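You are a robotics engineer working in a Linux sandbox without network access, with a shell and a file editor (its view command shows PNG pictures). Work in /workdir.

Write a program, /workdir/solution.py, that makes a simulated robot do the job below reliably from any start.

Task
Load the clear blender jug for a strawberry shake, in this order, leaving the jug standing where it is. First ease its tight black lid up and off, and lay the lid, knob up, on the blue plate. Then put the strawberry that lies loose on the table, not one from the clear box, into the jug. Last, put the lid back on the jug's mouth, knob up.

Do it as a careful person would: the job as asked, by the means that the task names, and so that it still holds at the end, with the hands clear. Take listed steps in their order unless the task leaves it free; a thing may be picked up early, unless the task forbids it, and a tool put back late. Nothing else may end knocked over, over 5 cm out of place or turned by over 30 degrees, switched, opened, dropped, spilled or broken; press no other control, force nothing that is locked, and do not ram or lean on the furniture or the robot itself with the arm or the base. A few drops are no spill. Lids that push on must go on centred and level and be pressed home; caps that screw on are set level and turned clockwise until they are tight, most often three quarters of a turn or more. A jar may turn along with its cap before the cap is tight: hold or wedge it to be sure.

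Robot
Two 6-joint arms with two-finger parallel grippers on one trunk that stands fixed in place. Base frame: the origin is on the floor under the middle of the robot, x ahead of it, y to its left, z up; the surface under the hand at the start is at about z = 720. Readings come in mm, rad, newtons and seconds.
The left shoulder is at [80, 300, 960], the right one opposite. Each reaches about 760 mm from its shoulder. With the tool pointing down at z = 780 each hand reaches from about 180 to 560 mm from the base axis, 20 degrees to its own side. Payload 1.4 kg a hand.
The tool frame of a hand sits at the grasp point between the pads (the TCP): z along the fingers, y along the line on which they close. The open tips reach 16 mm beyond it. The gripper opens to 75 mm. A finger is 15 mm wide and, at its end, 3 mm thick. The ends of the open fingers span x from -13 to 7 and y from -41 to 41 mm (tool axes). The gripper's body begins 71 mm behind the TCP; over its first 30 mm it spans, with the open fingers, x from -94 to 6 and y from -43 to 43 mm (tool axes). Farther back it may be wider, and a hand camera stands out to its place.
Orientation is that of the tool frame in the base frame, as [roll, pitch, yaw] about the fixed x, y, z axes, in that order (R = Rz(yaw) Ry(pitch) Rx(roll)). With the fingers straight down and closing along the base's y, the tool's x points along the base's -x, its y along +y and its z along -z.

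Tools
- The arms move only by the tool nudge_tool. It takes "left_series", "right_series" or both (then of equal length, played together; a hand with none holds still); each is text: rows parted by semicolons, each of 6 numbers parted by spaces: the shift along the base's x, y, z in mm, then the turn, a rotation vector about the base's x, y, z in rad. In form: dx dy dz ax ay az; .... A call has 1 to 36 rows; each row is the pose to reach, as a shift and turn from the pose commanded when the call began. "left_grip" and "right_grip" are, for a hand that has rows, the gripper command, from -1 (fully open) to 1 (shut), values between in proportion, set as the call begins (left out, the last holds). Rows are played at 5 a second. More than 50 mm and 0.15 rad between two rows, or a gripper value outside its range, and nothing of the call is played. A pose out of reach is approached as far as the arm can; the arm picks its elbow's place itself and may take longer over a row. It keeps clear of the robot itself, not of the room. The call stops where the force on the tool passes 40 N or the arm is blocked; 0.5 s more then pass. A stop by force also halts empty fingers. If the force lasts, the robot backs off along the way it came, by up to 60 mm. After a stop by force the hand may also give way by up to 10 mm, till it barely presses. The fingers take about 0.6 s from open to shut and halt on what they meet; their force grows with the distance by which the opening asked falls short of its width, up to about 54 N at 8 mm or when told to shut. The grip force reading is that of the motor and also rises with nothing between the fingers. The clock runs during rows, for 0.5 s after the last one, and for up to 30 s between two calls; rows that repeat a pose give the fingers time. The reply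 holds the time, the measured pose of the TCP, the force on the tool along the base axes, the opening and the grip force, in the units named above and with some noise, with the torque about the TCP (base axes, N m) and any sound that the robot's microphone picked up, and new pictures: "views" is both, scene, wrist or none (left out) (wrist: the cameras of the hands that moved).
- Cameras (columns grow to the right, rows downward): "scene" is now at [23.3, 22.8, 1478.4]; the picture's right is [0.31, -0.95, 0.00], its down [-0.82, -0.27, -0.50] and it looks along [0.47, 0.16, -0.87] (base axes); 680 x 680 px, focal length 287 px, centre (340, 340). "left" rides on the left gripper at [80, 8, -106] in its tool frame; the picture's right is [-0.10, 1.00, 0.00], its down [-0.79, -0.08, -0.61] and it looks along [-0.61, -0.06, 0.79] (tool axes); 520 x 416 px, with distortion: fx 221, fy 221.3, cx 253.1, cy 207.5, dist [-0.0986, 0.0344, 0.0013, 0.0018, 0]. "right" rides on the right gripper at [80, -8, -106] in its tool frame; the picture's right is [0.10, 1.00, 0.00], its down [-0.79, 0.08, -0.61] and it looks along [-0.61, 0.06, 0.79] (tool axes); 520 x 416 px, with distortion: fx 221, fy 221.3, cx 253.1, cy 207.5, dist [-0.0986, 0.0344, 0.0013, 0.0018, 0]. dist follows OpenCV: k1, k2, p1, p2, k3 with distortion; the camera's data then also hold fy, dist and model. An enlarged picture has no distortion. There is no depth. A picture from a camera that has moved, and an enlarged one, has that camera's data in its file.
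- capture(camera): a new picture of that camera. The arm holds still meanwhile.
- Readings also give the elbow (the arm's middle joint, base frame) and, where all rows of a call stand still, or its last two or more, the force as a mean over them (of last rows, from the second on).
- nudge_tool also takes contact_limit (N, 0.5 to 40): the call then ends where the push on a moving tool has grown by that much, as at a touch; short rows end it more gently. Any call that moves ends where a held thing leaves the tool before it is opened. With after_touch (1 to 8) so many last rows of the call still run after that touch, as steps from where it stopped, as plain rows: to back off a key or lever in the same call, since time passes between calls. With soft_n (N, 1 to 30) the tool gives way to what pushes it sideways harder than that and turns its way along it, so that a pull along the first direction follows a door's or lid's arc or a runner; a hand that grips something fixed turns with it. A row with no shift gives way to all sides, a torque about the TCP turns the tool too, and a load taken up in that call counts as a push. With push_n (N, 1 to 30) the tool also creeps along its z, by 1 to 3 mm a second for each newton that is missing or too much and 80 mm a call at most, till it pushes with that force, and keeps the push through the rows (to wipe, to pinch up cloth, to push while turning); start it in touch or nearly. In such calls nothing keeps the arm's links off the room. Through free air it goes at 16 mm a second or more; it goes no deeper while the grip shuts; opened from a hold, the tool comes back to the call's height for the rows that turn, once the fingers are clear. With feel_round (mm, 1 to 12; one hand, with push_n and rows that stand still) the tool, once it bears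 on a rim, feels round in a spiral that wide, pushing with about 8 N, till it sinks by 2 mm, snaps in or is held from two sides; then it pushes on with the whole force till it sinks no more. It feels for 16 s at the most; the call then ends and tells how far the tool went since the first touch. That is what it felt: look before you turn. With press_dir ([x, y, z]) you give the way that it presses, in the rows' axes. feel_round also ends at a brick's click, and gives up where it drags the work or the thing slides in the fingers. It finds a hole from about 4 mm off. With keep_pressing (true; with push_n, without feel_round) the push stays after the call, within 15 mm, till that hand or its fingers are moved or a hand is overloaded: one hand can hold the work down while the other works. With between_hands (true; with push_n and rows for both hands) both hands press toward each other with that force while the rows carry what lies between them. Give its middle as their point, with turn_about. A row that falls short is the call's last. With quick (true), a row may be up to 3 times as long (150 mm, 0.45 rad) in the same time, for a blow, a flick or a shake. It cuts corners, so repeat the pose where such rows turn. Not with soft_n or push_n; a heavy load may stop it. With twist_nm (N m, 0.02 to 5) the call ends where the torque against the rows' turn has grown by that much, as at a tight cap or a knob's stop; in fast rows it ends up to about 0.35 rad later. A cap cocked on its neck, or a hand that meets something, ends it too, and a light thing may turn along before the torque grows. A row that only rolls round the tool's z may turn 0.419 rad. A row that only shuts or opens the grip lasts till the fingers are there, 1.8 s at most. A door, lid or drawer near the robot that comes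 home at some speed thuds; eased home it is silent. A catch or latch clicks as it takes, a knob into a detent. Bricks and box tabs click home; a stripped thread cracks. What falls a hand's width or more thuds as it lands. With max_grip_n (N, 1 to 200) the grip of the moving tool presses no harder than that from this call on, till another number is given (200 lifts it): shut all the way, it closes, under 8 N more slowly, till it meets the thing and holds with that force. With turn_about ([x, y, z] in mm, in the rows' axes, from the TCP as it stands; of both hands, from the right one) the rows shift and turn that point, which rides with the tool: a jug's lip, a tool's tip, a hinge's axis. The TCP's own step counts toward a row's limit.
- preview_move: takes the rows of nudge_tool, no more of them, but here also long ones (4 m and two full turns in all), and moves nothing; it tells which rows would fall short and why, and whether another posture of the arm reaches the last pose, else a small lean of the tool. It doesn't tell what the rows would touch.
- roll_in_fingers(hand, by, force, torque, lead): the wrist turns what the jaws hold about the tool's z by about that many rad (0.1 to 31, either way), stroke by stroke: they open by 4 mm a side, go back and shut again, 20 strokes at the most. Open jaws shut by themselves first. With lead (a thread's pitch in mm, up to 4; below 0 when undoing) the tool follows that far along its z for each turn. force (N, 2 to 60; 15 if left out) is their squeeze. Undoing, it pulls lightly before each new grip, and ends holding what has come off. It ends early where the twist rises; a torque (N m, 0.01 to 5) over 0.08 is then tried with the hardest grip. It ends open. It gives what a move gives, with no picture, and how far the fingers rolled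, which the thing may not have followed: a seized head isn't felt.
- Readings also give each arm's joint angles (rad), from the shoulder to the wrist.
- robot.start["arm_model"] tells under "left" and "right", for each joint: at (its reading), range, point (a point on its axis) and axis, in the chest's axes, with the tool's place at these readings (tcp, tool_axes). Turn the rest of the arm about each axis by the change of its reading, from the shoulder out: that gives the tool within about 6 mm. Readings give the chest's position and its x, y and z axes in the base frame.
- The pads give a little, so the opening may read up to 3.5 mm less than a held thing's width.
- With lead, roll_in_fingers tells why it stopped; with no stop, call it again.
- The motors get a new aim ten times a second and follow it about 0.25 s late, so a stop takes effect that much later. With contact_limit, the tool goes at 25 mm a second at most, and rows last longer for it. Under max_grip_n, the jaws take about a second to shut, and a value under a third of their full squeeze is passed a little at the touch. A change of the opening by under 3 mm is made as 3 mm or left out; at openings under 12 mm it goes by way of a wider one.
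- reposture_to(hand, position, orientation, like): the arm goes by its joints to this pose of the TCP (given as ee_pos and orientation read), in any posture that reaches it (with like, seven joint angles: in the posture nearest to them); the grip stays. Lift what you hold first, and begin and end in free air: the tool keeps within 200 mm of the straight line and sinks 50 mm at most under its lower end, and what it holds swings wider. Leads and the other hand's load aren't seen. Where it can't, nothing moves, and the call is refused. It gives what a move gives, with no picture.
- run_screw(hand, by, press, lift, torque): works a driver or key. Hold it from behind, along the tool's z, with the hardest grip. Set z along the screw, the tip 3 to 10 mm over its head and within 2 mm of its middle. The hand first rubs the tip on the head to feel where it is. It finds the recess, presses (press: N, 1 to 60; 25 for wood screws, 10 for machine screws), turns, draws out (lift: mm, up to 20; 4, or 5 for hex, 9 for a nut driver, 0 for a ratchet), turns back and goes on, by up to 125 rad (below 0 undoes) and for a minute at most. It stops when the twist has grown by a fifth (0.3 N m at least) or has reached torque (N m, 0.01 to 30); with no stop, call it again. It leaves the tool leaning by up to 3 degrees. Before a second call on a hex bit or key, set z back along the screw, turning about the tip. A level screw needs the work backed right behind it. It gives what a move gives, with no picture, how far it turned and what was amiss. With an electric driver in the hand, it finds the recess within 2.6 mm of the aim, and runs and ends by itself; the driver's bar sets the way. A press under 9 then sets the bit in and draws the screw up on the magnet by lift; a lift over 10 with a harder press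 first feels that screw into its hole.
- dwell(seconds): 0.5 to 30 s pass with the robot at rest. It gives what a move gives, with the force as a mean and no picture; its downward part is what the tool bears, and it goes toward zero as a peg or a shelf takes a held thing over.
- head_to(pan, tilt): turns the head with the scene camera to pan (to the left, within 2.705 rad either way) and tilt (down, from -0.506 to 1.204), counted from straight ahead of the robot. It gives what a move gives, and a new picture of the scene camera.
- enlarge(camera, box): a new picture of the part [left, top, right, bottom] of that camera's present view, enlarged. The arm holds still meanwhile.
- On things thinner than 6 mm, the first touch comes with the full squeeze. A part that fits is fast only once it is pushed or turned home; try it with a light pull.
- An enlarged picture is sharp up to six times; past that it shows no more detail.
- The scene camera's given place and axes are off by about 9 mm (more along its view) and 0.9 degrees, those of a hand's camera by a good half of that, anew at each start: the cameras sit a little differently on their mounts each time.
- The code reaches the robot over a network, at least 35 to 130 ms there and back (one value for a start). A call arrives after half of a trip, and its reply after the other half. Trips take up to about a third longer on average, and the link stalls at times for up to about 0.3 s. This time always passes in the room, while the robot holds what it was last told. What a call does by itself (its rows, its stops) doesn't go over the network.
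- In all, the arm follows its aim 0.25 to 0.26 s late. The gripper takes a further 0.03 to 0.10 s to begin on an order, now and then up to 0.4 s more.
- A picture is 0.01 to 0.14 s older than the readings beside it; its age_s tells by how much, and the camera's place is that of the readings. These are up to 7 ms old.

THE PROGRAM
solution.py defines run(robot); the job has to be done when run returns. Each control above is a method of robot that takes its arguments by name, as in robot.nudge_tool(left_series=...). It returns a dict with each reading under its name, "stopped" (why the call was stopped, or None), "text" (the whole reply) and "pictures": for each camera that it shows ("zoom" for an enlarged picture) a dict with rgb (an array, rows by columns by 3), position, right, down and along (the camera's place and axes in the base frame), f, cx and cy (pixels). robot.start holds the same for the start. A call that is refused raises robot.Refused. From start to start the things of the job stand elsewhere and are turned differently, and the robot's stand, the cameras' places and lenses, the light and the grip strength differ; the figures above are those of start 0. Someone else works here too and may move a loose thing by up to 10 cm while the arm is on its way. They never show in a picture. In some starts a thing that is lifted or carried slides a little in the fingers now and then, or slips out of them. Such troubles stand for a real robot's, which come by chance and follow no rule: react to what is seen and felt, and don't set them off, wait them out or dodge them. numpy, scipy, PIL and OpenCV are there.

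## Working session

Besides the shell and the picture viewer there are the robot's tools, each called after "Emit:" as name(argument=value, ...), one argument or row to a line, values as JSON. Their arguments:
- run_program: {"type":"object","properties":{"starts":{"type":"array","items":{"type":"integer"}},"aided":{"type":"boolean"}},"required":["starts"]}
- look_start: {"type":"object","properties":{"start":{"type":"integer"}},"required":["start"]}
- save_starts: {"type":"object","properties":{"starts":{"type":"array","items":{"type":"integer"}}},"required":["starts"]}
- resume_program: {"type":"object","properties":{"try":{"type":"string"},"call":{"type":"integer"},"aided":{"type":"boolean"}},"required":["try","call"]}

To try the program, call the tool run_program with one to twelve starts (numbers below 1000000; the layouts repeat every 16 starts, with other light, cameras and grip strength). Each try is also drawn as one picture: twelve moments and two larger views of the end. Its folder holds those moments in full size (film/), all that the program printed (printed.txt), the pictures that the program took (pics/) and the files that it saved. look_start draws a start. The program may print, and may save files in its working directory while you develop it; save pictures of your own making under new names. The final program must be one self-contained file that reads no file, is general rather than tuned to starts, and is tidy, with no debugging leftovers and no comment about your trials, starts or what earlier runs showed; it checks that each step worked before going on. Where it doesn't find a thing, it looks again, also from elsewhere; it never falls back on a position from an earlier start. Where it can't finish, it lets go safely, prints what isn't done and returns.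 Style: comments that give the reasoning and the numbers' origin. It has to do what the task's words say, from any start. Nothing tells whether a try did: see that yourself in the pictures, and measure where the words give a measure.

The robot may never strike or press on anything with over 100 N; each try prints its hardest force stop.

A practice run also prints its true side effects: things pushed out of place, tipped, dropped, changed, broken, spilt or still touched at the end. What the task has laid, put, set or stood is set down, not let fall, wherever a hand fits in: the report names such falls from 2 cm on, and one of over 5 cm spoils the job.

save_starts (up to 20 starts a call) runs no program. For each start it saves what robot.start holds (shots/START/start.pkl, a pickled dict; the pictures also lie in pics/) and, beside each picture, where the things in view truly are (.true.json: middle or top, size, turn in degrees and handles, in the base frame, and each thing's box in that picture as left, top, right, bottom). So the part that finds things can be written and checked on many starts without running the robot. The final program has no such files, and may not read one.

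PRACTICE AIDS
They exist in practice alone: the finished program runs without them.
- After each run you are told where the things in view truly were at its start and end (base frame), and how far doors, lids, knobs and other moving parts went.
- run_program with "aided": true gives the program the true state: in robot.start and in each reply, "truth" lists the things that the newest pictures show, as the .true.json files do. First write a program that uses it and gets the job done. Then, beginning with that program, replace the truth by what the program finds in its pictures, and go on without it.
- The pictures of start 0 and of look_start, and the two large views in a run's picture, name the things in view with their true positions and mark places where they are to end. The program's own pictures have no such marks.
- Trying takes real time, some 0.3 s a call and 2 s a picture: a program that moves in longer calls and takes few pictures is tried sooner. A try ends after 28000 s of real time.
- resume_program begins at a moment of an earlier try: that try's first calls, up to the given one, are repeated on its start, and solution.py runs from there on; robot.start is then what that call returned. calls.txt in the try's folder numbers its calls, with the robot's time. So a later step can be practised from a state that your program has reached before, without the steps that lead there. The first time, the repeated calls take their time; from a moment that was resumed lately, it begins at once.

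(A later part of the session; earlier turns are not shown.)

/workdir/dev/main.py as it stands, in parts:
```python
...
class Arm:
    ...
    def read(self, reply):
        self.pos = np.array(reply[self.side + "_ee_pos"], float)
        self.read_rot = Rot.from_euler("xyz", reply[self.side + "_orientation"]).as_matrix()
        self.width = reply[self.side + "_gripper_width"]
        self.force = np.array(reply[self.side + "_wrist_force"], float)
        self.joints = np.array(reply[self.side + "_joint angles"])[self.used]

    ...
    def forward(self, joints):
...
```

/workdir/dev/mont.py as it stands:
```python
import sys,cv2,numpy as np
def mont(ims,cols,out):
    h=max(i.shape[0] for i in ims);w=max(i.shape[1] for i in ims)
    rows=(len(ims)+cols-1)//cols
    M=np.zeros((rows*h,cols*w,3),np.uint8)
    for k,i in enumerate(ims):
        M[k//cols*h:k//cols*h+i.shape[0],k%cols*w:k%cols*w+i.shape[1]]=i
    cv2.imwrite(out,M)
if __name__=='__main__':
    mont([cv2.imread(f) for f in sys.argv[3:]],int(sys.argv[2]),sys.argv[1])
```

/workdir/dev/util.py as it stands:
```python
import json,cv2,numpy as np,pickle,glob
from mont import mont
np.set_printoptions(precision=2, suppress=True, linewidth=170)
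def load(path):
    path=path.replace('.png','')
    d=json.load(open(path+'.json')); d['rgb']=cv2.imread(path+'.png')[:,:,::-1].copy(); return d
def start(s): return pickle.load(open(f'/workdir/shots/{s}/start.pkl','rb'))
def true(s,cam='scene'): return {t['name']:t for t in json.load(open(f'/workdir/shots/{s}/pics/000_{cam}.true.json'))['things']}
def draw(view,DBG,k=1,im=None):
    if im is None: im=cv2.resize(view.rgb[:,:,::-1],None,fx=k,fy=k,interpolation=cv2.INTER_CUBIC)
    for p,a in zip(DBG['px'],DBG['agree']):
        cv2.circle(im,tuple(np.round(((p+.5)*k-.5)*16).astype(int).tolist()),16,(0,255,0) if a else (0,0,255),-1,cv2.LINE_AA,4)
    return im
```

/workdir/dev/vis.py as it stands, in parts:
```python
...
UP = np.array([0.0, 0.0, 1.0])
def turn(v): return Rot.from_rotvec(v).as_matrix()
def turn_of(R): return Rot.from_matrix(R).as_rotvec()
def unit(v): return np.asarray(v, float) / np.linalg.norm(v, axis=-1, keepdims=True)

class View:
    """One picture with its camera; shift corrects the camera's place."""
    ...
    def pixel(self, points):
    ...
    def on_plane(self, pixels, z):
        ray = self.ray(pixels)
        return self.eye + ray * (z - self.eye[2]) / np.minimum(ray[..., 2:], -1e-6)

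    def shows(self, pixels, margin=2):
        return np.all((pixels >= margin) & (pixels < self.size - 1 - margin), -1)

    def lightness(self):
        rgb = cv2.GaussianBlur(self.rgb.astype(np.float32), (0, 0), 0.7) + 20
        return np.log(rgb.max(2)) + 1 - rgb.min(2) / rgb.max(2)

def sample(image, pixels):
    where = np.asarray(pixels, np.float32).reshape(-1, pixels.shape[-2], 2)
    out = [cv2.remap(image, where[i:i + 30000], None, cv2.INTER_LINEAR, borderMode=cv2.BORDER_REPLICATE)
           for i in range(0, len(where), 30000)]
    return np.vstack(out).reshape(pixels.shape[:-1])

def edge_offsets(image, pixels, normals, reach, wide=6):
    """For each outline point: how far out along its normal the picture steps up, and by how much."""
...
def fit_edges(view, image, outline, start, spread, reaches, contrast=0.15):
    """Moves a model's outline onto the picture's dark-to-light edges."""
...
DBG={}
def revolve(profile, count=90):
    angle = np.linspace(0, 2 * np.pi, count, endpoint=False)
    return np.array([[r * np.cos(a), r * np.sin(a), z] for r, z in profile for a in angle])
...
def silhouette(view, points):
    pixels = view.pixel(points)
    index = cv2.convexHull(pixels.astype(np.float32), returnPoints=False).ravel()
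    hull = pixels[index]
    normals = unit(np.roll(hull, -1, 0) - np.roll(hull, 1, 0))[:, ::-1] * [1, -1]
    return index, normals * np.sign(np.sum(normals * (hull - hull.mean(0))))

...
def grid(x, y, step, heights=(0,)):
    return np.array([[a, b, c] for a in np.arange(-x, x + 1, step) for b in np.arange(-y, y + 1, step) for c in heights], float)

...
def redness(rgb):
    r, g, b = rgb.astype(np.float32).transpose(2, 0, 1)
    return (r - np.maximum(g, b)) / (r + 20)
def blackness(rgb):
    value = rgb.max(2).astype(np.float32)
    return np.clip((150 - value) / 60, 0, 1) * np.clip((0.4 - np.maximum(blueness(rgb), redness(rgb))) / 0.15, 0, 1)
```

View /workdir/runs/011_start0/film.png

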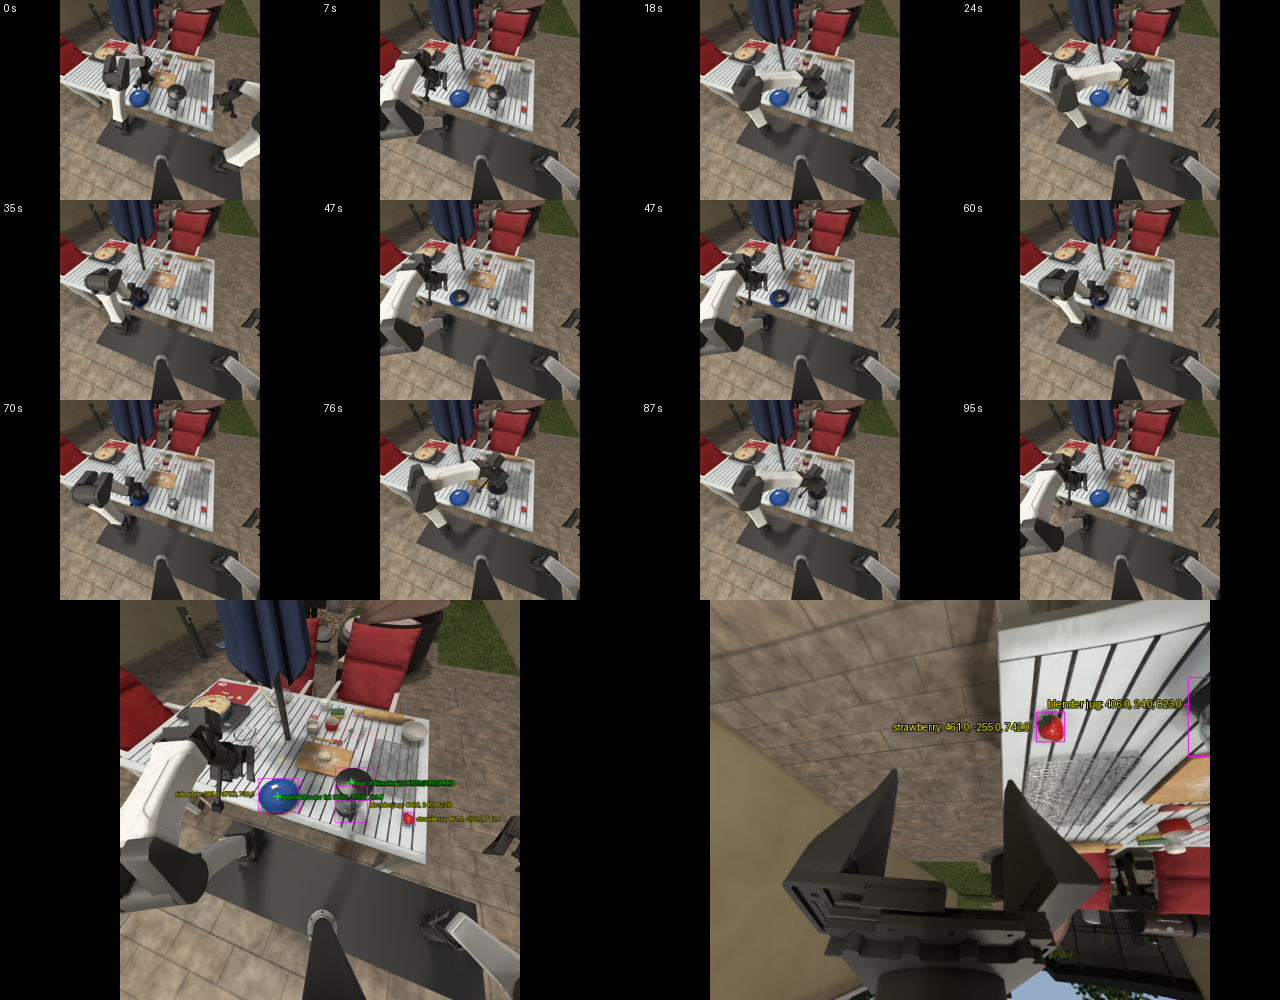

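```bash
cd /workdir/dev; cat > t.py <<'E'
from util import *
L=pickle.load(open('../runs/011_start0/log.pkl','rb'))
m=L[0][2]['arm_model']['left']; print(m['range']); print(m['axis']); print(m['point'])
for i in (24,25,28,29,31,32,33,34,35,37,38):
    n,k,r=L[i]; print(i,n,np.array(r['left_joint angles']),r['left_wrist_force'],r['left_torque'],[l for l in r['text'].split('\n') if not any(l.startswith(x) for x in ('t:','left_','right_','chest','head'))][:3])
E
python3 t.py; for s in 2 4 9; do echo == $s; grep -E "^(lower|head lid|plate|end|hover)|#.*capture left" ../runs/011_start$s/log.txt | sed 's/| strawberry.*//' | cut -c1-110 | awk '/^lower/{printf "%s; ", substr($0,7); next} /capture/{last=$0; next} {print last; print}' ; done
```

```text
[[-2.58309, 3.01942], [-1.53589, 2.05949], [0.0, 0.0], [0.03491, 3.05433], [-1.53589, 1.53589], [0.03491, 3.10669], [-2.05949, 2.05949]]
[[0.0, 0.0, -1.0], [0.0048, 1.0, 0.0], [0.0, 0.0, 0.0], [0.0048, 1.0, 0.0], [0.0048, 1.0, 0.0], [0.9999, -0.0048, 0.0127], [-0.0126, 0.0078, 0.9999]]
[[60.0, 300.0, -40.9], [80.0, 299.9, 0.0], [80.0, 299.9, 0.0], [198.4, 299.3, 235.9], [441.0, 298.1, 166.7], [481.4, 298.0, 93.2], [442.4, 297.9, 57.5]]
24 nudge_tool [-0.23 -0.4   0.    2.13  0.53  1.55 -0.01] [3.3, 1.2, 0.9] [0.0, 0.02, -0.03] ["left joints allow a turn about the tool's z of: [2.094, -2.094]"]
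25 nudge_tool [-0.23 -0.05  0.    2.72 -0.4   1.54 -0.01] [-0.5, 0.0, 1.7] [0.01, 0.06, 0.0] ["left joints allow a turn about the tool's z of: [2.094, -2.094]"]
28 nudge_tool [-0.23  0.15  0.    2.77 -0.64  1.54 -0.01] [-3.2, 1.0, 4.7] [0.0, 0.11, -0.04] ["left joints allow a turn about the tool's z of: [2.094, -2.094]"]
29 nudge_tool [-0.23  0.2   0.    2.77 -0.69  1.54 -0.01] [-1.3, 0.0, 3.0] [-0.04, 0.08, -0.01] ["left joints allow a turn about the tool's z of: [2.094, -2.094]"]
31 nudge_tool [-0.23  0.28  0.    2.78 -0.79  1.54 -0.01] [-0.9, 1.4, 1.0] [-0.07, 0.03, -0.06] ["left joints allow a turn about the tool's z of: [2.094, -2.094]"]
32 nudge_tool [-0.22  0.31  0.    2.79 -0.85  1.56 -0.01] [-1.7, 0.7, 6.2] [-0.09, 0.23, -0.01] ["left joints allow a turn about the tool's z of: [2.094, -2.094]"]
33 nudge_tool [-0.23  0.32  0.    2.79 -0.85  1.56 -0.01] [-4.4, -0.4, 7.5] [0.07, 0.02, 0.02] ["left joints allow a turn about the tool's z of: [2.094, -2.094]"]
34 nudge_tool [-0.23  0.33  0.    2.78 -0.85  1.55 -0.02] [-4.3, -1.7, 7.7] [0.19, 0.1, 0.09] ["left joints allow a turn about the tool's z of: [2.094, -2.094]"]
35 nudge_tool [-0.23  0.34  0.    2.78 -0.86  1.55 -0.02] [-5.2, -1.5, 11.4] [0.11, 0.15, 0.07] ["left joints allow a turn about the tool's z of: [2.094, -2.094]"]
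37 nudge_tool [-0.23  0.33  0.    2.78 -0.86  1.56 -0.02] [0.3, -0.1, 0.0] [-0.01, 0.01, 0.02] ["left hand out of reach, approached as far as the arm can: row 1 (row 1: the arm can't take that pose from this posture; short by 0.0 mm and 0.087 rad)", "left joints allow a turn about the tool's z of: [2.094, -2.094]"]
38 nudge_tool [-0.2  -0.02  0.    2.81 -0.53  1.58 -0.01] [1.3, 0.5, -4.8] [0.0, -0.09, -0.04] ["left joints allow a turn about the tool's z of: [2.094, -2.094]"]
== 2

plate [543.9 419.7 720. ] [-0.  0.] 1.00
  #8 capture left | lid [630, 50, 932] t0 y-90 | plate [529, 426, 730] t0 y124 
hover [628.   41.7 932.9] [-2.9 -0.7] 0.69
  #28 capture left | lid [522, 413, 810] t2 y-53 | plate [529, 426, 730] t0 y124 
plate [543.9 419.6 720. ] [0. 0.] 0.54
  #28 capture left | lid [522, 413, 810] t2 y-53 | plate [529, 426, 730] t0 y124 
head lid [533.3 406.1 806.7] [-0.  -0.9] 0.59 offset [-11.7  11.2   3.6] was [-22.5  -0.5   8.4]
[-2.2  0.9  9.2] [-0.1  0.2]; [ 1.5 -0.6  4.1] [ 0.2 -0.1]; [ 1.4  0.1 -0.6] [ 0.1 -0.2]; [ 4.1  1.8 -1.8] [ 0.4 -1.1]; [ 4.3  2.6 -1.7] [ 0.4 -1. ]; [ 5.4  1.3 -2.5] [ 0.5 -1.3];   #54 capture left | lid [527, 417, 746] t0 y-53 | plate [529, 426, 730] t0 y124 
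hover [527.3 420.7 745.1] [0.7 0.4] 0.66
  #71 capture left | lid [632, 51, 966] t0 y-91 | plate [529, 426, 730] t0 y124 
head lid [647.9  49.8 962.2] [-0.3  0.2] 0.65 offset [-18.8  -2.1   4.9] was [-22.5  -0.5   8.4]
[-0.1  0.6 20.7] [0.4 0.9]; [-0.  -0.1  5.5] [0.3 0.5]; [ 0.4 -0.6  1. ] [-0.3 -0.3]; [ 1.1 -1.4  0.8] [-0.4 -0.5]; [ 1.5 -0.7  0.6] [-0.4 -0.7]; [ 1.8 -0.9  0.8] [-0.5 -1.1];   #79 capture left | lid [632, 51, 933] t1 y-90 | plate [529, 426, 730] t0 y124 
end [650.5  48.2 925.2] [-0.7 -0.2] 0.99 seat [649.2  47.7 925. ] [-0.8 -0.3]
== 4

plate [446.6 144.8 720. ] [ 0. -0.] 1.00
  #8 capture left | lid [479, -52, 932] t0 y179 | plate [438, 142, 730] t0 y86 
hover [477.4 -58.8 927.8] [-1.5  0.6] 0.79
  #25 capture left | lid [438, 140, 808] t2 y-162 | plate [438, 142, 730] t0 y86 
plate [446.6 143.3 720. ] [0. 0.] 0.64
  #25 capture left | lid [438, 140, 808] t2 y-162 | plate [438, 142, 730] t0 y86 
head lid [449.6 142.5 796. ] [-1.7 -1.9] 0.64 offset [-10.3  -4.3   4.8] was [-7.5 -6.8  2.9]
[ 0.6 -0.4 14.3] [ 0.1 -0.1]; [-0.3 -0.6  7.6] [0.2 0. ]; [-0.  -0.2  1.6] [-0.2 -0.1]; [-0.9  0.1 -3.8] [-0.2  0.2]; [ 3.5 -1.8 -3.7] [-0.5 -0.8]; [ 6.5 -2.3 -4.1] [-0.7 -1.4]; [ 5.8 -3.2 -4.6] [-0.6 -1.4];   #52 capture left | lid [445, 137, 746] t0 y-161 | plate [438, 142, 730] t0 y86 
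hover [446.4 132.1 738.2] [0.8 1.4] 0.78
  #70 capture left | lid [481, -52, 966] t0 y-177 | plate [438, 142, 730] t0 y86 
head lid [487.2 -50.  957.9] [-0.4 -0.4] 0.61 offset [-8.1 -6.7  3.5] was [-7.5 -6.8  2.9]
[ 0.6 -0.3 27.2] [0.1 0.1]; [-0.7  0.6 17.7] [0.4 0.3]; [-0.5 -0.3 11.2] [0.2 0.1]; [-0.4 -0.2  4.3] [0.2 0. ]; [ 1.8 -1.8  0.8] [-0.5 -0.5]; [ 1.7 -2.   0.9] [-0.7 -0.8]; [ 2.1 -1.5  0.7] [-0.8 -0.8]; [ 1.3 -2.4  0.2] [-0.7 -0.8];   #80 capture left | lid [480, -54, 933] t1 y-178 | plate [438, 142, 730] t0 y86 
end [486.6 -52.5 924.3] [-0.3 -0.2] 0.90 seat [485.2 -49.8 925. ] [-0.3 -0. ]
== 9

plate [491.1 166.7 720. ] [-0. -0.] 1.00
  #8 capture left | lid [487, -119, 932] t0 y-174 | plate [491, 169, 730] t0 y-157 
hover [ 486.  -129.9  939.3] [-1.1 -3.8] 0.84
  #24 capture left | lid [486, 162, 814] t2 y-147 | plate [491, 169, 730] t0 y-157 
plate [492.7 166.2 720. ] [-0.  0.] 0.51
  #24 capture left | lid [486, 162, 814] t2 y-147 | plate [491, 169, 730] t0 y-157 
head lid [491.9 160.7 801.5] [-1.8 -2. ] 0.61 offset [-6.6 -3.2 15.1] was [-6.3 -8.4 16.2]
[-3.4  1.6 11.3] [0.2 0.8]; [-1.   0.7  5. ] [0.1 0.3]; [ 0.4 -0.3 -1.4] [0. 0.]; [ 1.4 -0.8 -6.1] [-0.1 -0.2]; [ 5.3 -1.8 -6. ] [-0.4 -1.3]; [ 5.7 -2.6 -6.3] [-0.5 -1.4]; [ 5.5 -2.7 -6.8] [-0.5 -1.4];   #51 capture left | lid [494, 162, 746] t0 y-147 | plate [491, 169, 730] t0 y-157 
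hover [493.6 154.8 747.4] [0.7 1.2] 0.66
  #71 capture left | lid [485, -119, 960] t0 y-173 | plate [491, 169, 730] t0 y-157 
head lid [ 485.5 -121.4  952.6] [-0.1  0.4] 0.62 offset [-6.4 -7.2 16.4] was [-6.3 -8.4 16.2]
[ 0.4 -1.1 24.6] [-0.1 -0.2]; [-0.7  0.3 12.9] [0.4 0.2]; [ 0.3 -0.   5.8] [0.1 0. ]; [-0.5 -0.  -0.2] [0.1 0.2]; [ 2.  -1.9  1. ] [-0.7 -0.7]; [ 1.5 -3.6  1.2] [-1.1 -1.2]; [ 0.6  0.4 -0.8] [-0.5 -0.5];   #80 capture left | lid [485, -121, 933] t0 y-173 | plate [491, 169, 730] t0 y-157 
end [ 485.6 -123.   924.9] [-0.2  0.2] 0.98 seat [ 487.2 -120.9  925. ] [-0.2  0.1]
```

```bash
cd /workdir/dev; cat > t2.py <<'E'
from util import *
ims=[];h=[]
for s in (0,2,4,9):
    z=sorted(glob.glob(f'../runs/011_start{s}/pics/*zoom.png')); r=sorted(glob.glob(f'../runs/011_start{s}/pics/*right.png'))
    ims+=[cv2.resize(cv2.imread(z[i]),(400,400),interpolation=cv2.INTER_AREA) for i in (1,2,3,4)]
    h+=[cv2.imread(x) for x in r[1:]]
mont(ims,4,'m.png'); mont([h[i] for i in (0,2,4,6,1,3,5,7)],4,'m1.png')
E
python3 t2.py
```

```text
(no output)
```

View /workdir/dev/m.png

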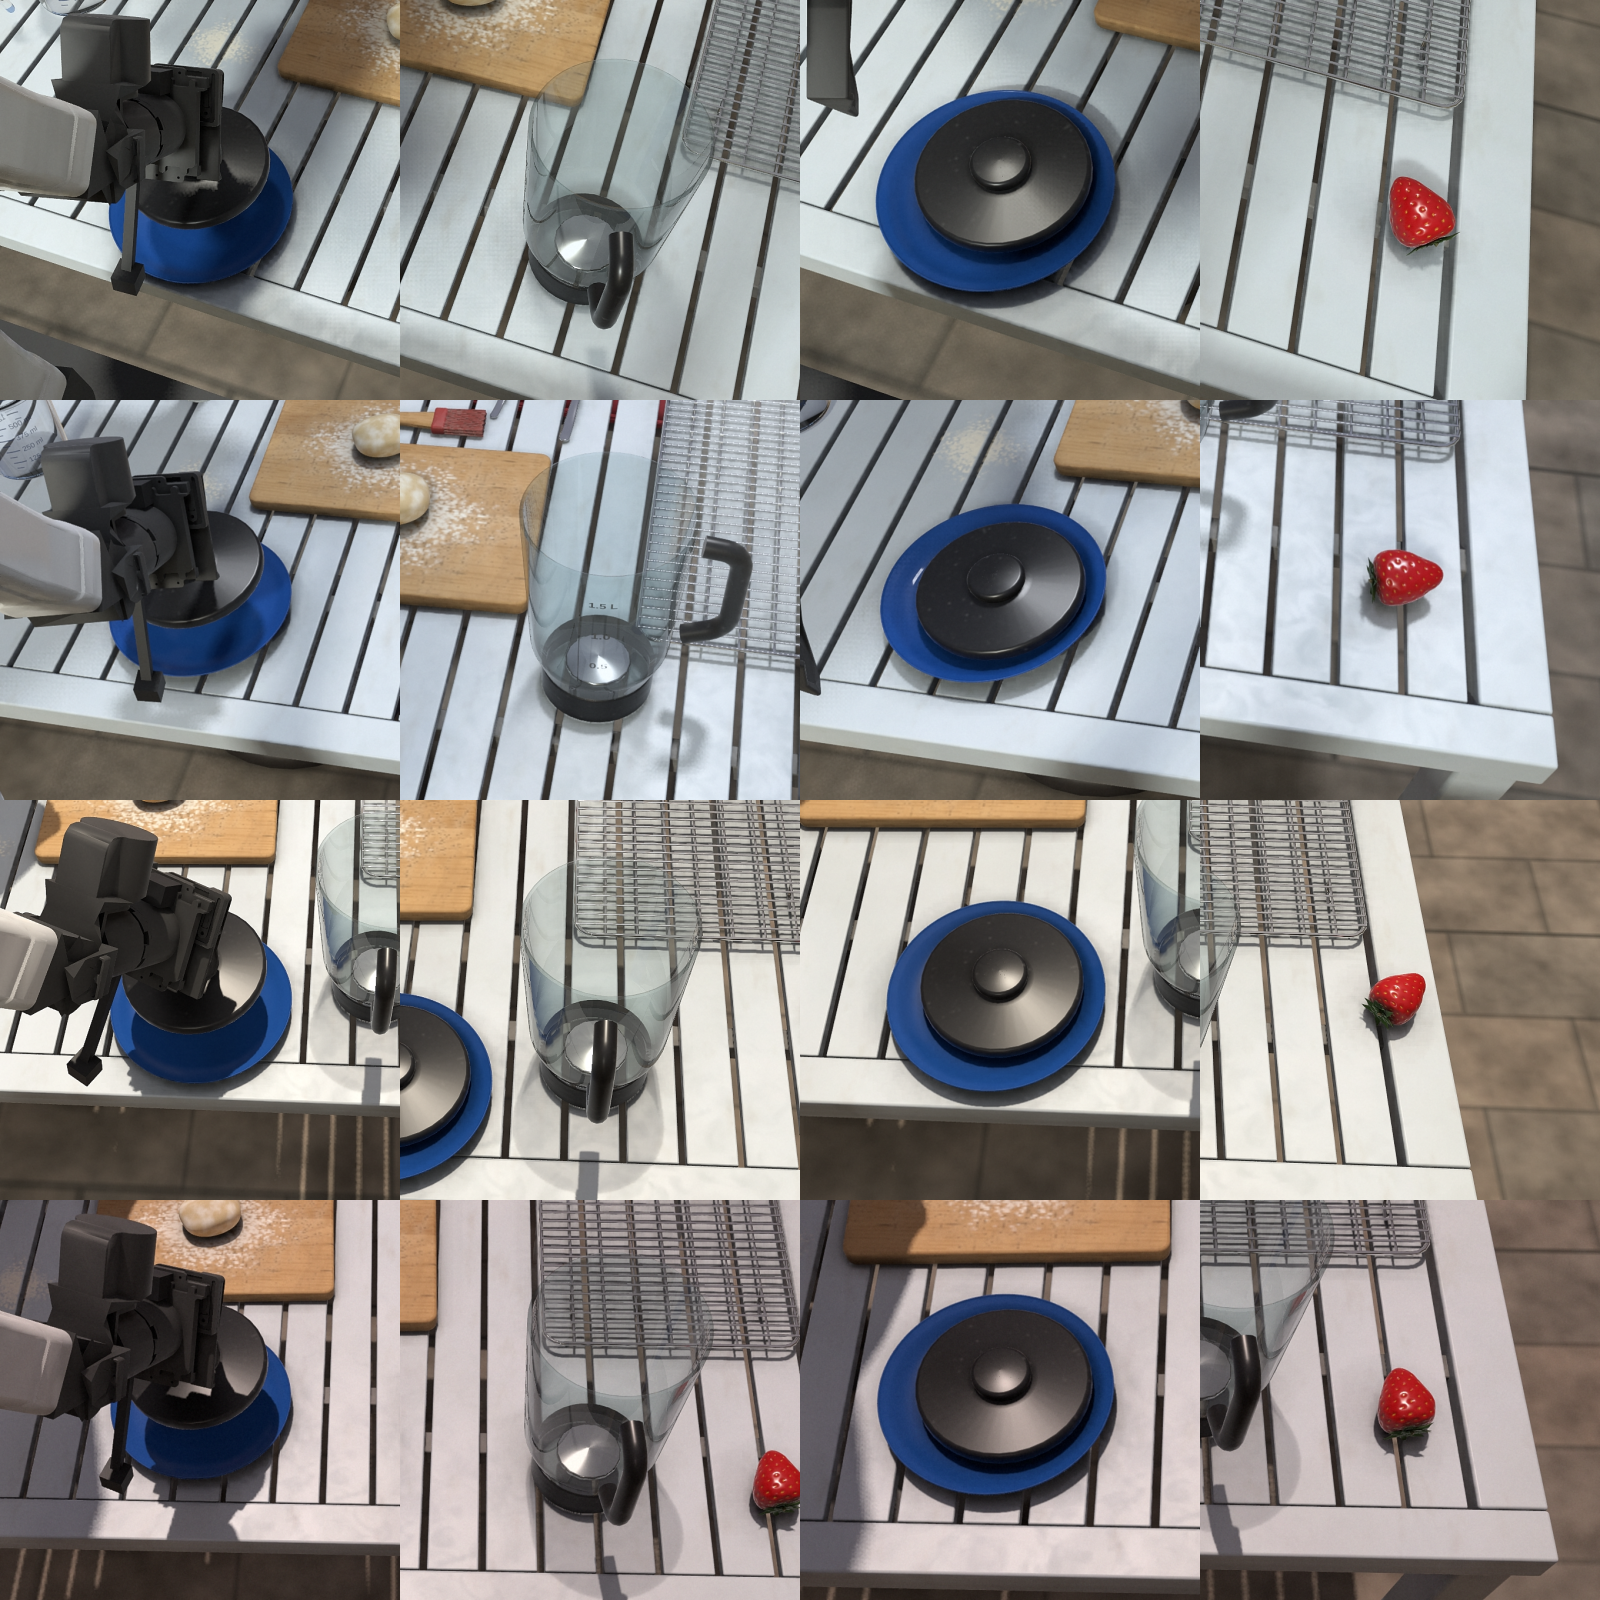

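View /workdir/dev/m1.png

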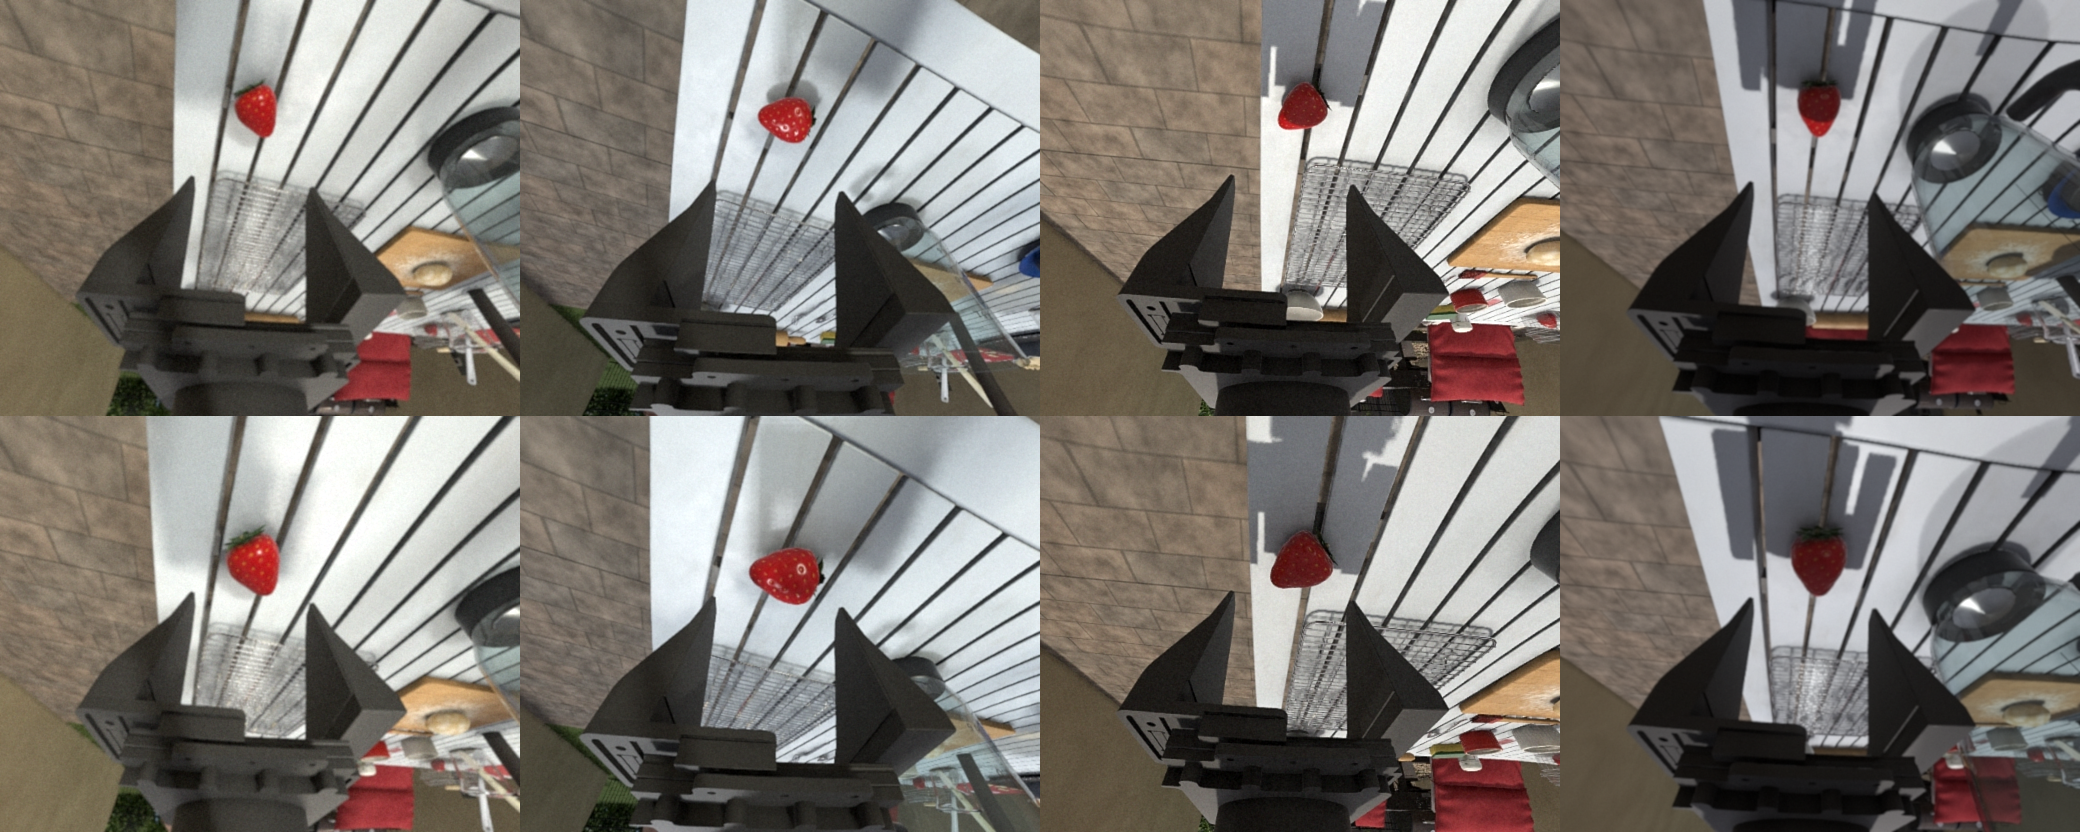

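```bash
cd /workdir/dev; cat > t.py <<'E'
from util import *
exec(open('vis.py').read())
print({tuple(t['size']) for s in range(16) for c in ('scene','right') for n,t in true(s,c).items() if n=='strawberry'})
XS=np.array([-31,-29,-25,-18,-10,-4,0,4,8,12,15.0])
p0=np.array([3,6.5,10,14.5,19,21.3,22,21.5,19.5,15.5,10.])
def body(p): return revolve(list(zip(p,XS)),24)[:,[2,0,1]]
def rot(v): return turn([0,0,v[3]])@turn([0,v[4],0])
data=[]
for s in (0,2,4,9):
    T=true(s)['strawberry']; yaw=np.radians(T['yaw'])
    z=sorted(glob.glob(f'../runs/011_start{s}/pics/*zoom.png')); r=sorted(glob.glob(f'../runs/011_start{s}/pics/*right.png'))
    for f in [z[4]]+r[1:]:
        v=View(load(f)); red=cv2.GaussianBlur(redness(v.rgb),(0,0),0.7)
        n,lab,st,cen=cv2.connectedComponentsWithStats((red>0.35).astype(np.uint8))
        px=v.pixel(np.array(T['centre'],float)); k=1+np.argmin(np.linalg.norm(cen[1:]-px,axis=1)+1e3*(st[1:,4]<300))
        c=v.on_plane(cen[k],742)+4*np.array([np.cos(yaw),np.sin(yaw),0])
        data.append([v,-red,np.r_[c,yaw,0],f,np.r_[c,yaw,0],np.median(red[lab==k])])
p=p0.copy(); sp=np.array([10,10,5,.3,.3])
for it,(reach,width) in enumerate([(10,8),(8,6),(7,5),(7,4),(6,3),(6,3),(5,2),(5,2),(4,1.5),(4,1.5),(4,1.5),(4,1.5)]):
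    A=body(p); dA=[body(p+d)-A for d in np.eye(len(p))]
    H=np.eye(len(p))*1.0; g=(p0-p)*1.0; keep=[]; ags=[]
    for d in data:
        v,im,val=d[:3]; idx,n=silhouette(v,A@rot(val).T+val[:3])
        px=v.pixel(A[idx]@rot(val).T+val[:3]); off,rise=edge_offsets(im,px,n,reach)
        w=np.clip(rise/0.1-1,0,1)*v.shows(px)/(1+(off/width)**2)**2
        Jv=np.stack([np.sum((v.pixel(A[idx]@rot(val+e).T+(val+e)[:3])-px)*n,1) for e in np.diag(sp*.01)],1)/(sp*.01)
        Jp=np.stack([np.sum((v.pixel((A+.1*e)[idx]@rot(val).T+val[:3])-px)*n,1)*10 for e in dA],1)
        Hvv=(Jv.T*w)@Jv+np.diag(1/sp**2); Hvp=(Jv.T*w)@Jp; gv=(Jv.T*w)@off+(d[4]-val)/sp**2
        S=np.linalg.inv(Hvv); H+=(Jp.T*w)@Jp-Hvp.T@S@Hvp; g+=(Jp.T*w)@off-Hvp.T@S@gv; keep.append((S,Hvp,gv)); ags.append(np.mean((abs(off)<1.2)&(rise>.13)))
        d.append(dict(px=px,agree=abs(off)<1.2))
    dp=np.linalg.solve(H,g); p+=dp
    for d,(S,Hvp,gv) in zip(data,keep): d[2]=d[2]+S@(gv-Hvp@dp)
print(it,p,np.mean(ags))
ims=[]
for d,a in zip(data,ags):
    print(d[3][8:],d[2][:3],np.degrees(d[2][3:]),'%.2f'%a,'true yaw',np.degrees(d[4][3]),'red %.2f'%d[5])
    k=2 if 'zoom' in d[3] else 4
    im=draw(d[0],d[-1],k); c=(d[0].pixel(d[2][:3])*k).astype(int); ims.append(im[c[1]-170:c[1]+170,c[0]-170:c[0]+170])
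mont(ims,6,'m.png')
E
python3 t.py
```

```text
{(55.0, 46.0, 43.0)}
11 [ 8.85  6.5  12.2  15.61 19.33 21.38 22.26 22.32 21.78 20.63 14.2 ] 0.7865587495160665
011_start0/pics/053_zoom.png [ 447.73 -268.75  755.38] [-154.08   -7.32] 0.69 true yaw -140.0 red 0.70
011_start0/pics/055_right.png [ 456.99 -256.25  744.07] [-148.2    -1.08] 0.90 true yaw -140.0 red 0.66
011_start0/pics/057_right.png [ 456.64 -257.75  741.9 ] [-147.18    2.76] 0.86 true yaw -140.0 red 0.67
011_start2/pics/054_zoom.png [ 530.1  -182.35  750.21] [104.24  -0.29] 0.67 true yaw 99.0 red 0.66
011_start2/pics/056_right.png [ 518.74 -172.57  755.08] [87.9  22.54] 0.98 true yaw 99.0 red 0.64
011_start2/pics/059_right.png [ 515.48 -174.82  753.97] [86.67 18.88] 0.85 true yaw 99.0 red 0.65
011_start4/pics/052_zoom.png [ 543.53 -301.91  747.87] [130.35   2.62] 0.68 true yaw 131.0 red 0.69
011_start4/pics/054_right.png [ 539.69 -301.32  748.21] [134.93  -9.02] 0.74 true yaw 131.0 red 0.59
011_start4/pics/056_right.png [ 538.06 -302.02  745.76] [133.55  -1.81] 0.79 true yaw 131.0 red 0.58
011_start9/pics/051_zoom.png [ 456.34 -294.55  740.28] [-175.14   -0.17] 0.70 true yaw -171.0 red 0.71
011_start9/pics/053_right.png [ 454.36 -290.88  743.4 ] [-172.89    2.24] 0.88 true yaw -171.0 red 0.56
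011_start9/pics/055_right.png [ 459.92 -289.64  738.8 ] [-172.42    1.9 ] 0.71 true yaw -171.0 red 0.53
```

View /workdir/dev/m.png

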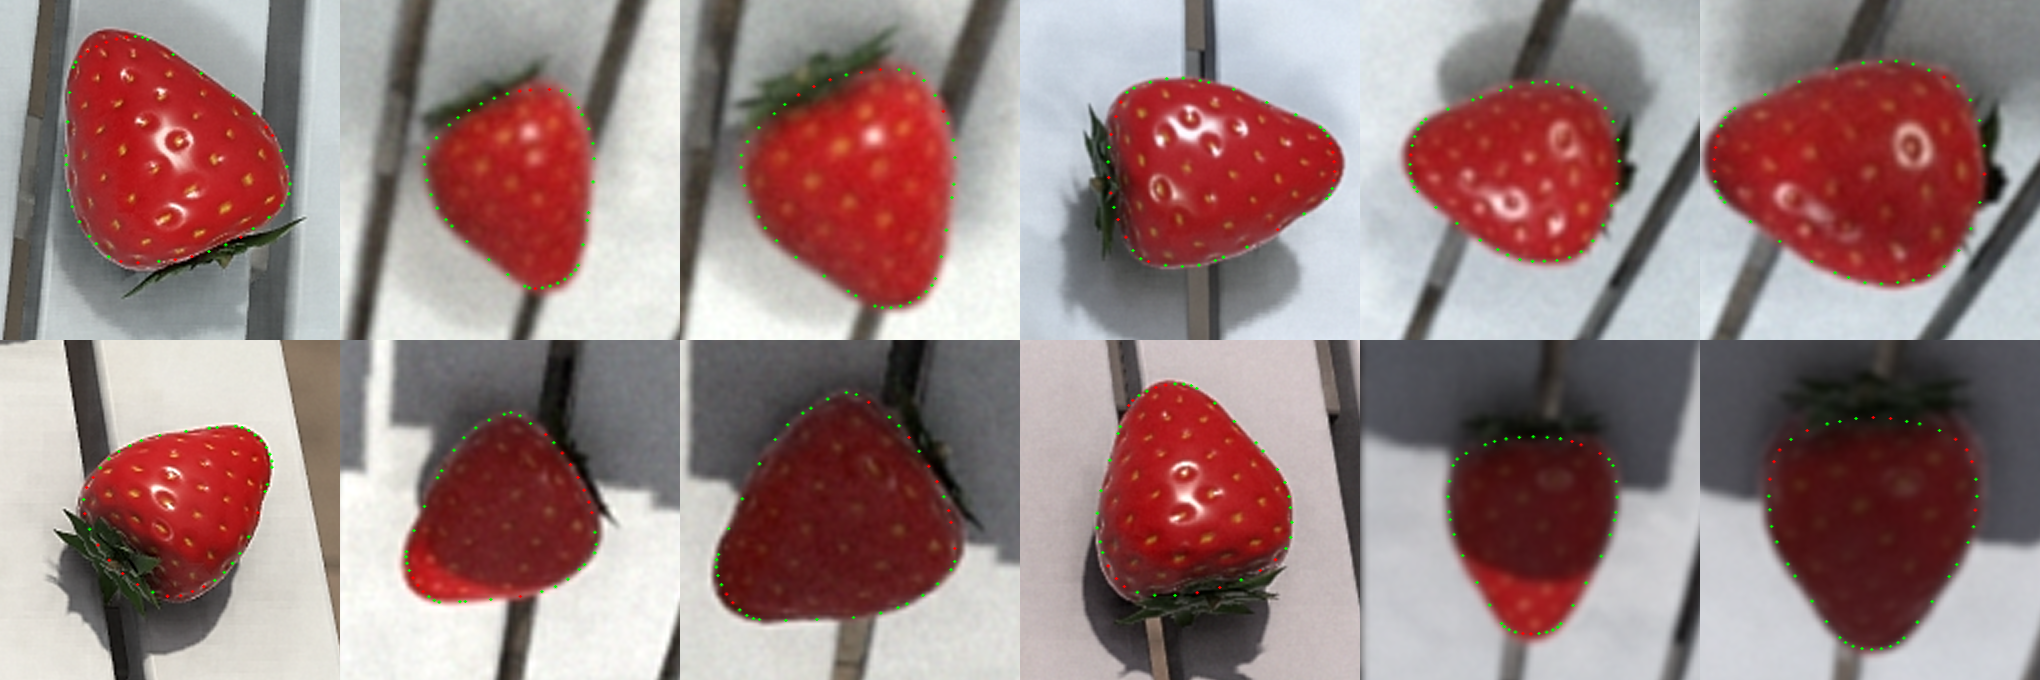

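```bash
cd /workdir/dev; cat > t.py <<'E'
from util import *
exec(open('vis.py').read()); exec(open('main.py').read())
def LOG(*a): pass
class R: pass
X=[];Y=[]
for s in (0,2,4,9):
    L=pickle.load(open(f'../runs/011_start{s}/log.pkl','rb')); r=R(); r.start=L[0][2]; a=Arm(r,'left')
    prev=None; xs=[];ys=[]
    for n,k,rep in L[1:]:
        if n!='nudge_tool' or 'left_series' not in k: continue
        tot=np.array(k['left_series'].split(';')[-1].split(),float); a.read(rep)
        J=a.forward(a.joints)[2].copy(); J[:3]/=1000
        tau=J.T@np.r_[a.force,rep['left_torque']]
        if prev is not None and np.linalg.norm(tot[:3])<15 and 'reach' not in rep['text']:
            dl=np.r_[(a.pos-prev[0]-tot[:3])/1000, turn_of(a.read_rot@prev[1].T)-tot[3:]]
            xs.append(np.linalg.solve(J,dl)); ys.append(tau-prev[2])
        prev=(a.pos.copy(),a.read_rot.copy(),tau)
    xs=np.array(xs);ys=np.array(ys); print(s,len(xs),'kp',(xs*ys).sum(0)/(xs*xs).sum(0),'inv',(ys*ys).sum(0)/(xs*ys).sum(0))
    rep=L[18][2]; a.read(rep); J=a.forward(a.joints)[2].copy(); J[:3]/=1000
    for kp in ([80,80,80,10,10,10],[80,80,80,20,10,10]):
        c=J@(J.T@np.array([0,0,1,0,0,0.])/kp); print('   per N',c[:3]*1000,np.degrees(c[3:]))
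E
python3 t.py
cat > t2.py <<'E'
from util import *
exec(open('vis.py').read()); exec(open('main.py').read())
import re
def LOG(*a): pass
def fit_foot(view, guess, across):
    image=view.lightness()
    toward=np.arctan2(*(view.eye-guess)[1::-1])+np.radians(np.linspace(-80,80,50))
    out=np.c_[np.cos(toward),np.sin(toward),0*toward]
    places=guess+grid(across,across,2)
    soft=cv2.GaussianBlur(image,(0,0),1.5)
    band=view.pixel(places[:,None]+51*out+9*UP); beyond=view.pixel(places[:,None]+56*out)
    score=(np.clip((sample(soft,beyond)-sample(soft,band))/0.4,0,1)*sample(blackness(view.rgb),band)).mean(1)
    def place(v): return 51*out+[v[0],v[1],guess[2]]
    def outline(v):
        px=view.pixel(place(v)); n=unit(np.gradient(px,axis=0))[:,::-1]*[1,-1]
        return place,n*np.sign(np.sum(n*(px-px.mean(0))))
    v,ag=fit_edges(view,image,outline,places[np.argmax(score),:2],[5,5],(8,6,4,3,2),0.1)
    return np.r_[v,guess[2]],ag,score.max()
HANDLE=np.array([[r,0,z] for r,z in [(76,177),(86,177),(96,176),(105,168),(108,155),(107,140),(106,125),(105,110),(103,97),(95,86),(84,83),(74,83)]],float)
def find_handle(view,foot):
    yaws=np.radians(np.arange(0,360,3)); dark=cv2.GaussianBlur(blackness(view.rgb),(0,0),2)
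    sc=np.array([sample(dark,view.pixel(foot+HANDLE@turn(y*UP).T)[None]).mean() for y in yaws])
    k=np.argmax(cv2.GaussianBlur(np.tile(sc,3)[None],(0,0),1.0)[0,120:240])
    far=np.abs((yaws-yaws[k]+np.pi)%(2*np.pi)-np.pi)>0.5
    return yaws[k],sc[k],sc[far].max()
ims=[]
for d in sorted(glob.glob('../runs/01[01]_start*')):
    s=int(d.split('start')[1]); txt=open(d+('/log.txt' if '011' in d else '/printed.txt')).read()
    seat=np.array(re.search(r'seat \[(.*?)\]',txt).group(1).split(),float)
    zs=sorted(glob.glob(d+'/pics/*zoom.png')); zs=[zs[i] for i in ((0,2,5,6) if '011' in d else (0,1,2))]
    print(d[8:],'true yaw',true(s)['blender jug']['yaw'],end=': ')
    for i,z in enumerate(zs):
        v=View(load(z),(0,0,0) if ('011' in d and i) else (0,0,925-seat[2])); g=np.r_[seat[:2],720]
        f,ag,sc=fit_foot(v,g,12 if i==0 else 100); y,s1,s2=find_handle(v,g)
        print((f-g)[:2],'%.2f %.2f h%d %.2f/%.2f |'%(ag,sc,np.degrees(y),s1,s2),end=' ')
        if i==1:
            im=draw(v,DBG)
            for p in v.pixel(g+HANDLE@turn(y*UP).T): cv2.circle(im,tuple(p.astype(int).tolist()),2,(0,255,255),-1)
            ims.append(im[130:,100:600])
    print()
mont(ims,5,'m.png')
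E
python3 t2.py
```

```text
0 30 kp [-2.74 40.14 88.47  2.81 -2.18  0.61] inv [-5265.3    350.14   363.51   892.53  -248.71   793.27]
010_start0 true yaw -164.0: [-0.55  1.88] 0.58 0.73 h342 1.00/0.98 | [-0.39  1.81] 0.56 0.73 h6 1.00/1.00 | [-0.39  1.82] 0.56 0.73 h6 1.00/1.00 | 
010_start1 true yaw 112.0: [-1.19  2.68] 0.74 0.87 h36 1.00/0.98 | [-1.15  2.6 ] 0.74 0.87 h21 1.00/1.00 | [-1.17  2.61] 0.72 0.88 h18 0.97/0.97 | 
010_start12 true yaw -10.0: [-1.14 -2.43] 0.64 0.82 h336 1.00/1.00 | [-1.07 -2.46] 0.62 0.82 h6 1.00/1.00 | [-1.04 -2.41] 0.62 0.82 h14 1.00/1.00 | 
010_start5 true yaw -90.0: [-0.05 -2.3 ] 0.92 0.94 h324 1.00/1.00 | [ 0.   -2.26] 0.88 0.94 h339 1.00/1.00 | [ 0.1  -2.26] 0.90 0.94 h270 1.00/0.98 | 
010_start7 true yaw -2.0: [-2.12 -1.8 ] 0.86 0.83 h330 1.00/0.94 | [-2.13 -1.8 ] 0.84 0.83 h21 1.00/1.00 | [-2.14 -1.69] 0.84 0.84 h345 1.00/1.00 | 
010_start9 true yaw -174.0: [-0.03 -0.6 ] 0.64 0.84 h321 1.00/1.00 | [ 0.1  -0.53] 0.66 0.82 h3 1.00/1.00 | [ 0.12 -0.7 ] 0.66 0.82 h183 1.00/0.99 | 
011_start0 true yaw -164.0: [-0.94  1.86] 0.56 0.74 h342 1.00/0.98 | [3.28 2.15] 0.52 0.73 h195 0.97/0.91 | [3.39 2.08] 0.56 0.73 h9 1.00/1.00 | [3.43 2.07] 0.52 0.73 h327 1.00/0.98 | 
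011_start2 true yaw -90.0: [-0.04 -2.27] 0.94 0.92 h36 1.00/0.96 | [-7.08 -2.69] 0.96 0.90 h264 0.95/0.79 | [-7.04 -2.62] 0.92 0.90 h264 0.94/0.91 | [-7.15 -2.61] 0.92 0.91 h36 1.00/0.95 | 
011_start4 true yaw 179.0: [ 0.21 -0.83] 0.40 0.71 h318 0.97/0.99 | [-7.86 -0.39] 0.74 0.90 h180 0.98/0.56 | [ 1.25 -0.99] 0.42 0.78 h18 1.00/1.00 | [ 1.1  -1.36] 0.44 0.72 h177 0.99/0.95 | 
011_start9 true yaw -174.0: [-0.75 -0.34] 0.64 0.83 h318 1.00/1.00 | [-11.13  -3.49] 0.56 0.92 h180 0.98/0.96 | [-1.51 -0.21] 0.68 0.83 h9 1.00/1.00 | [-1.51 -0.28] 0.68 0.84 h318 1.00/1.00 | Traceback (most recent call last):
  File "/workdir/dev/t.py", line 19, in <module>
    rep=L[18][2]; a.read(rep); J=a.forward(a.joints)[2].copy(); J[:3]/=1000
                  ~~~~~~^^^^^
  File "<string>", line 49, in read
KeyError: 'left_ee_pos'
```

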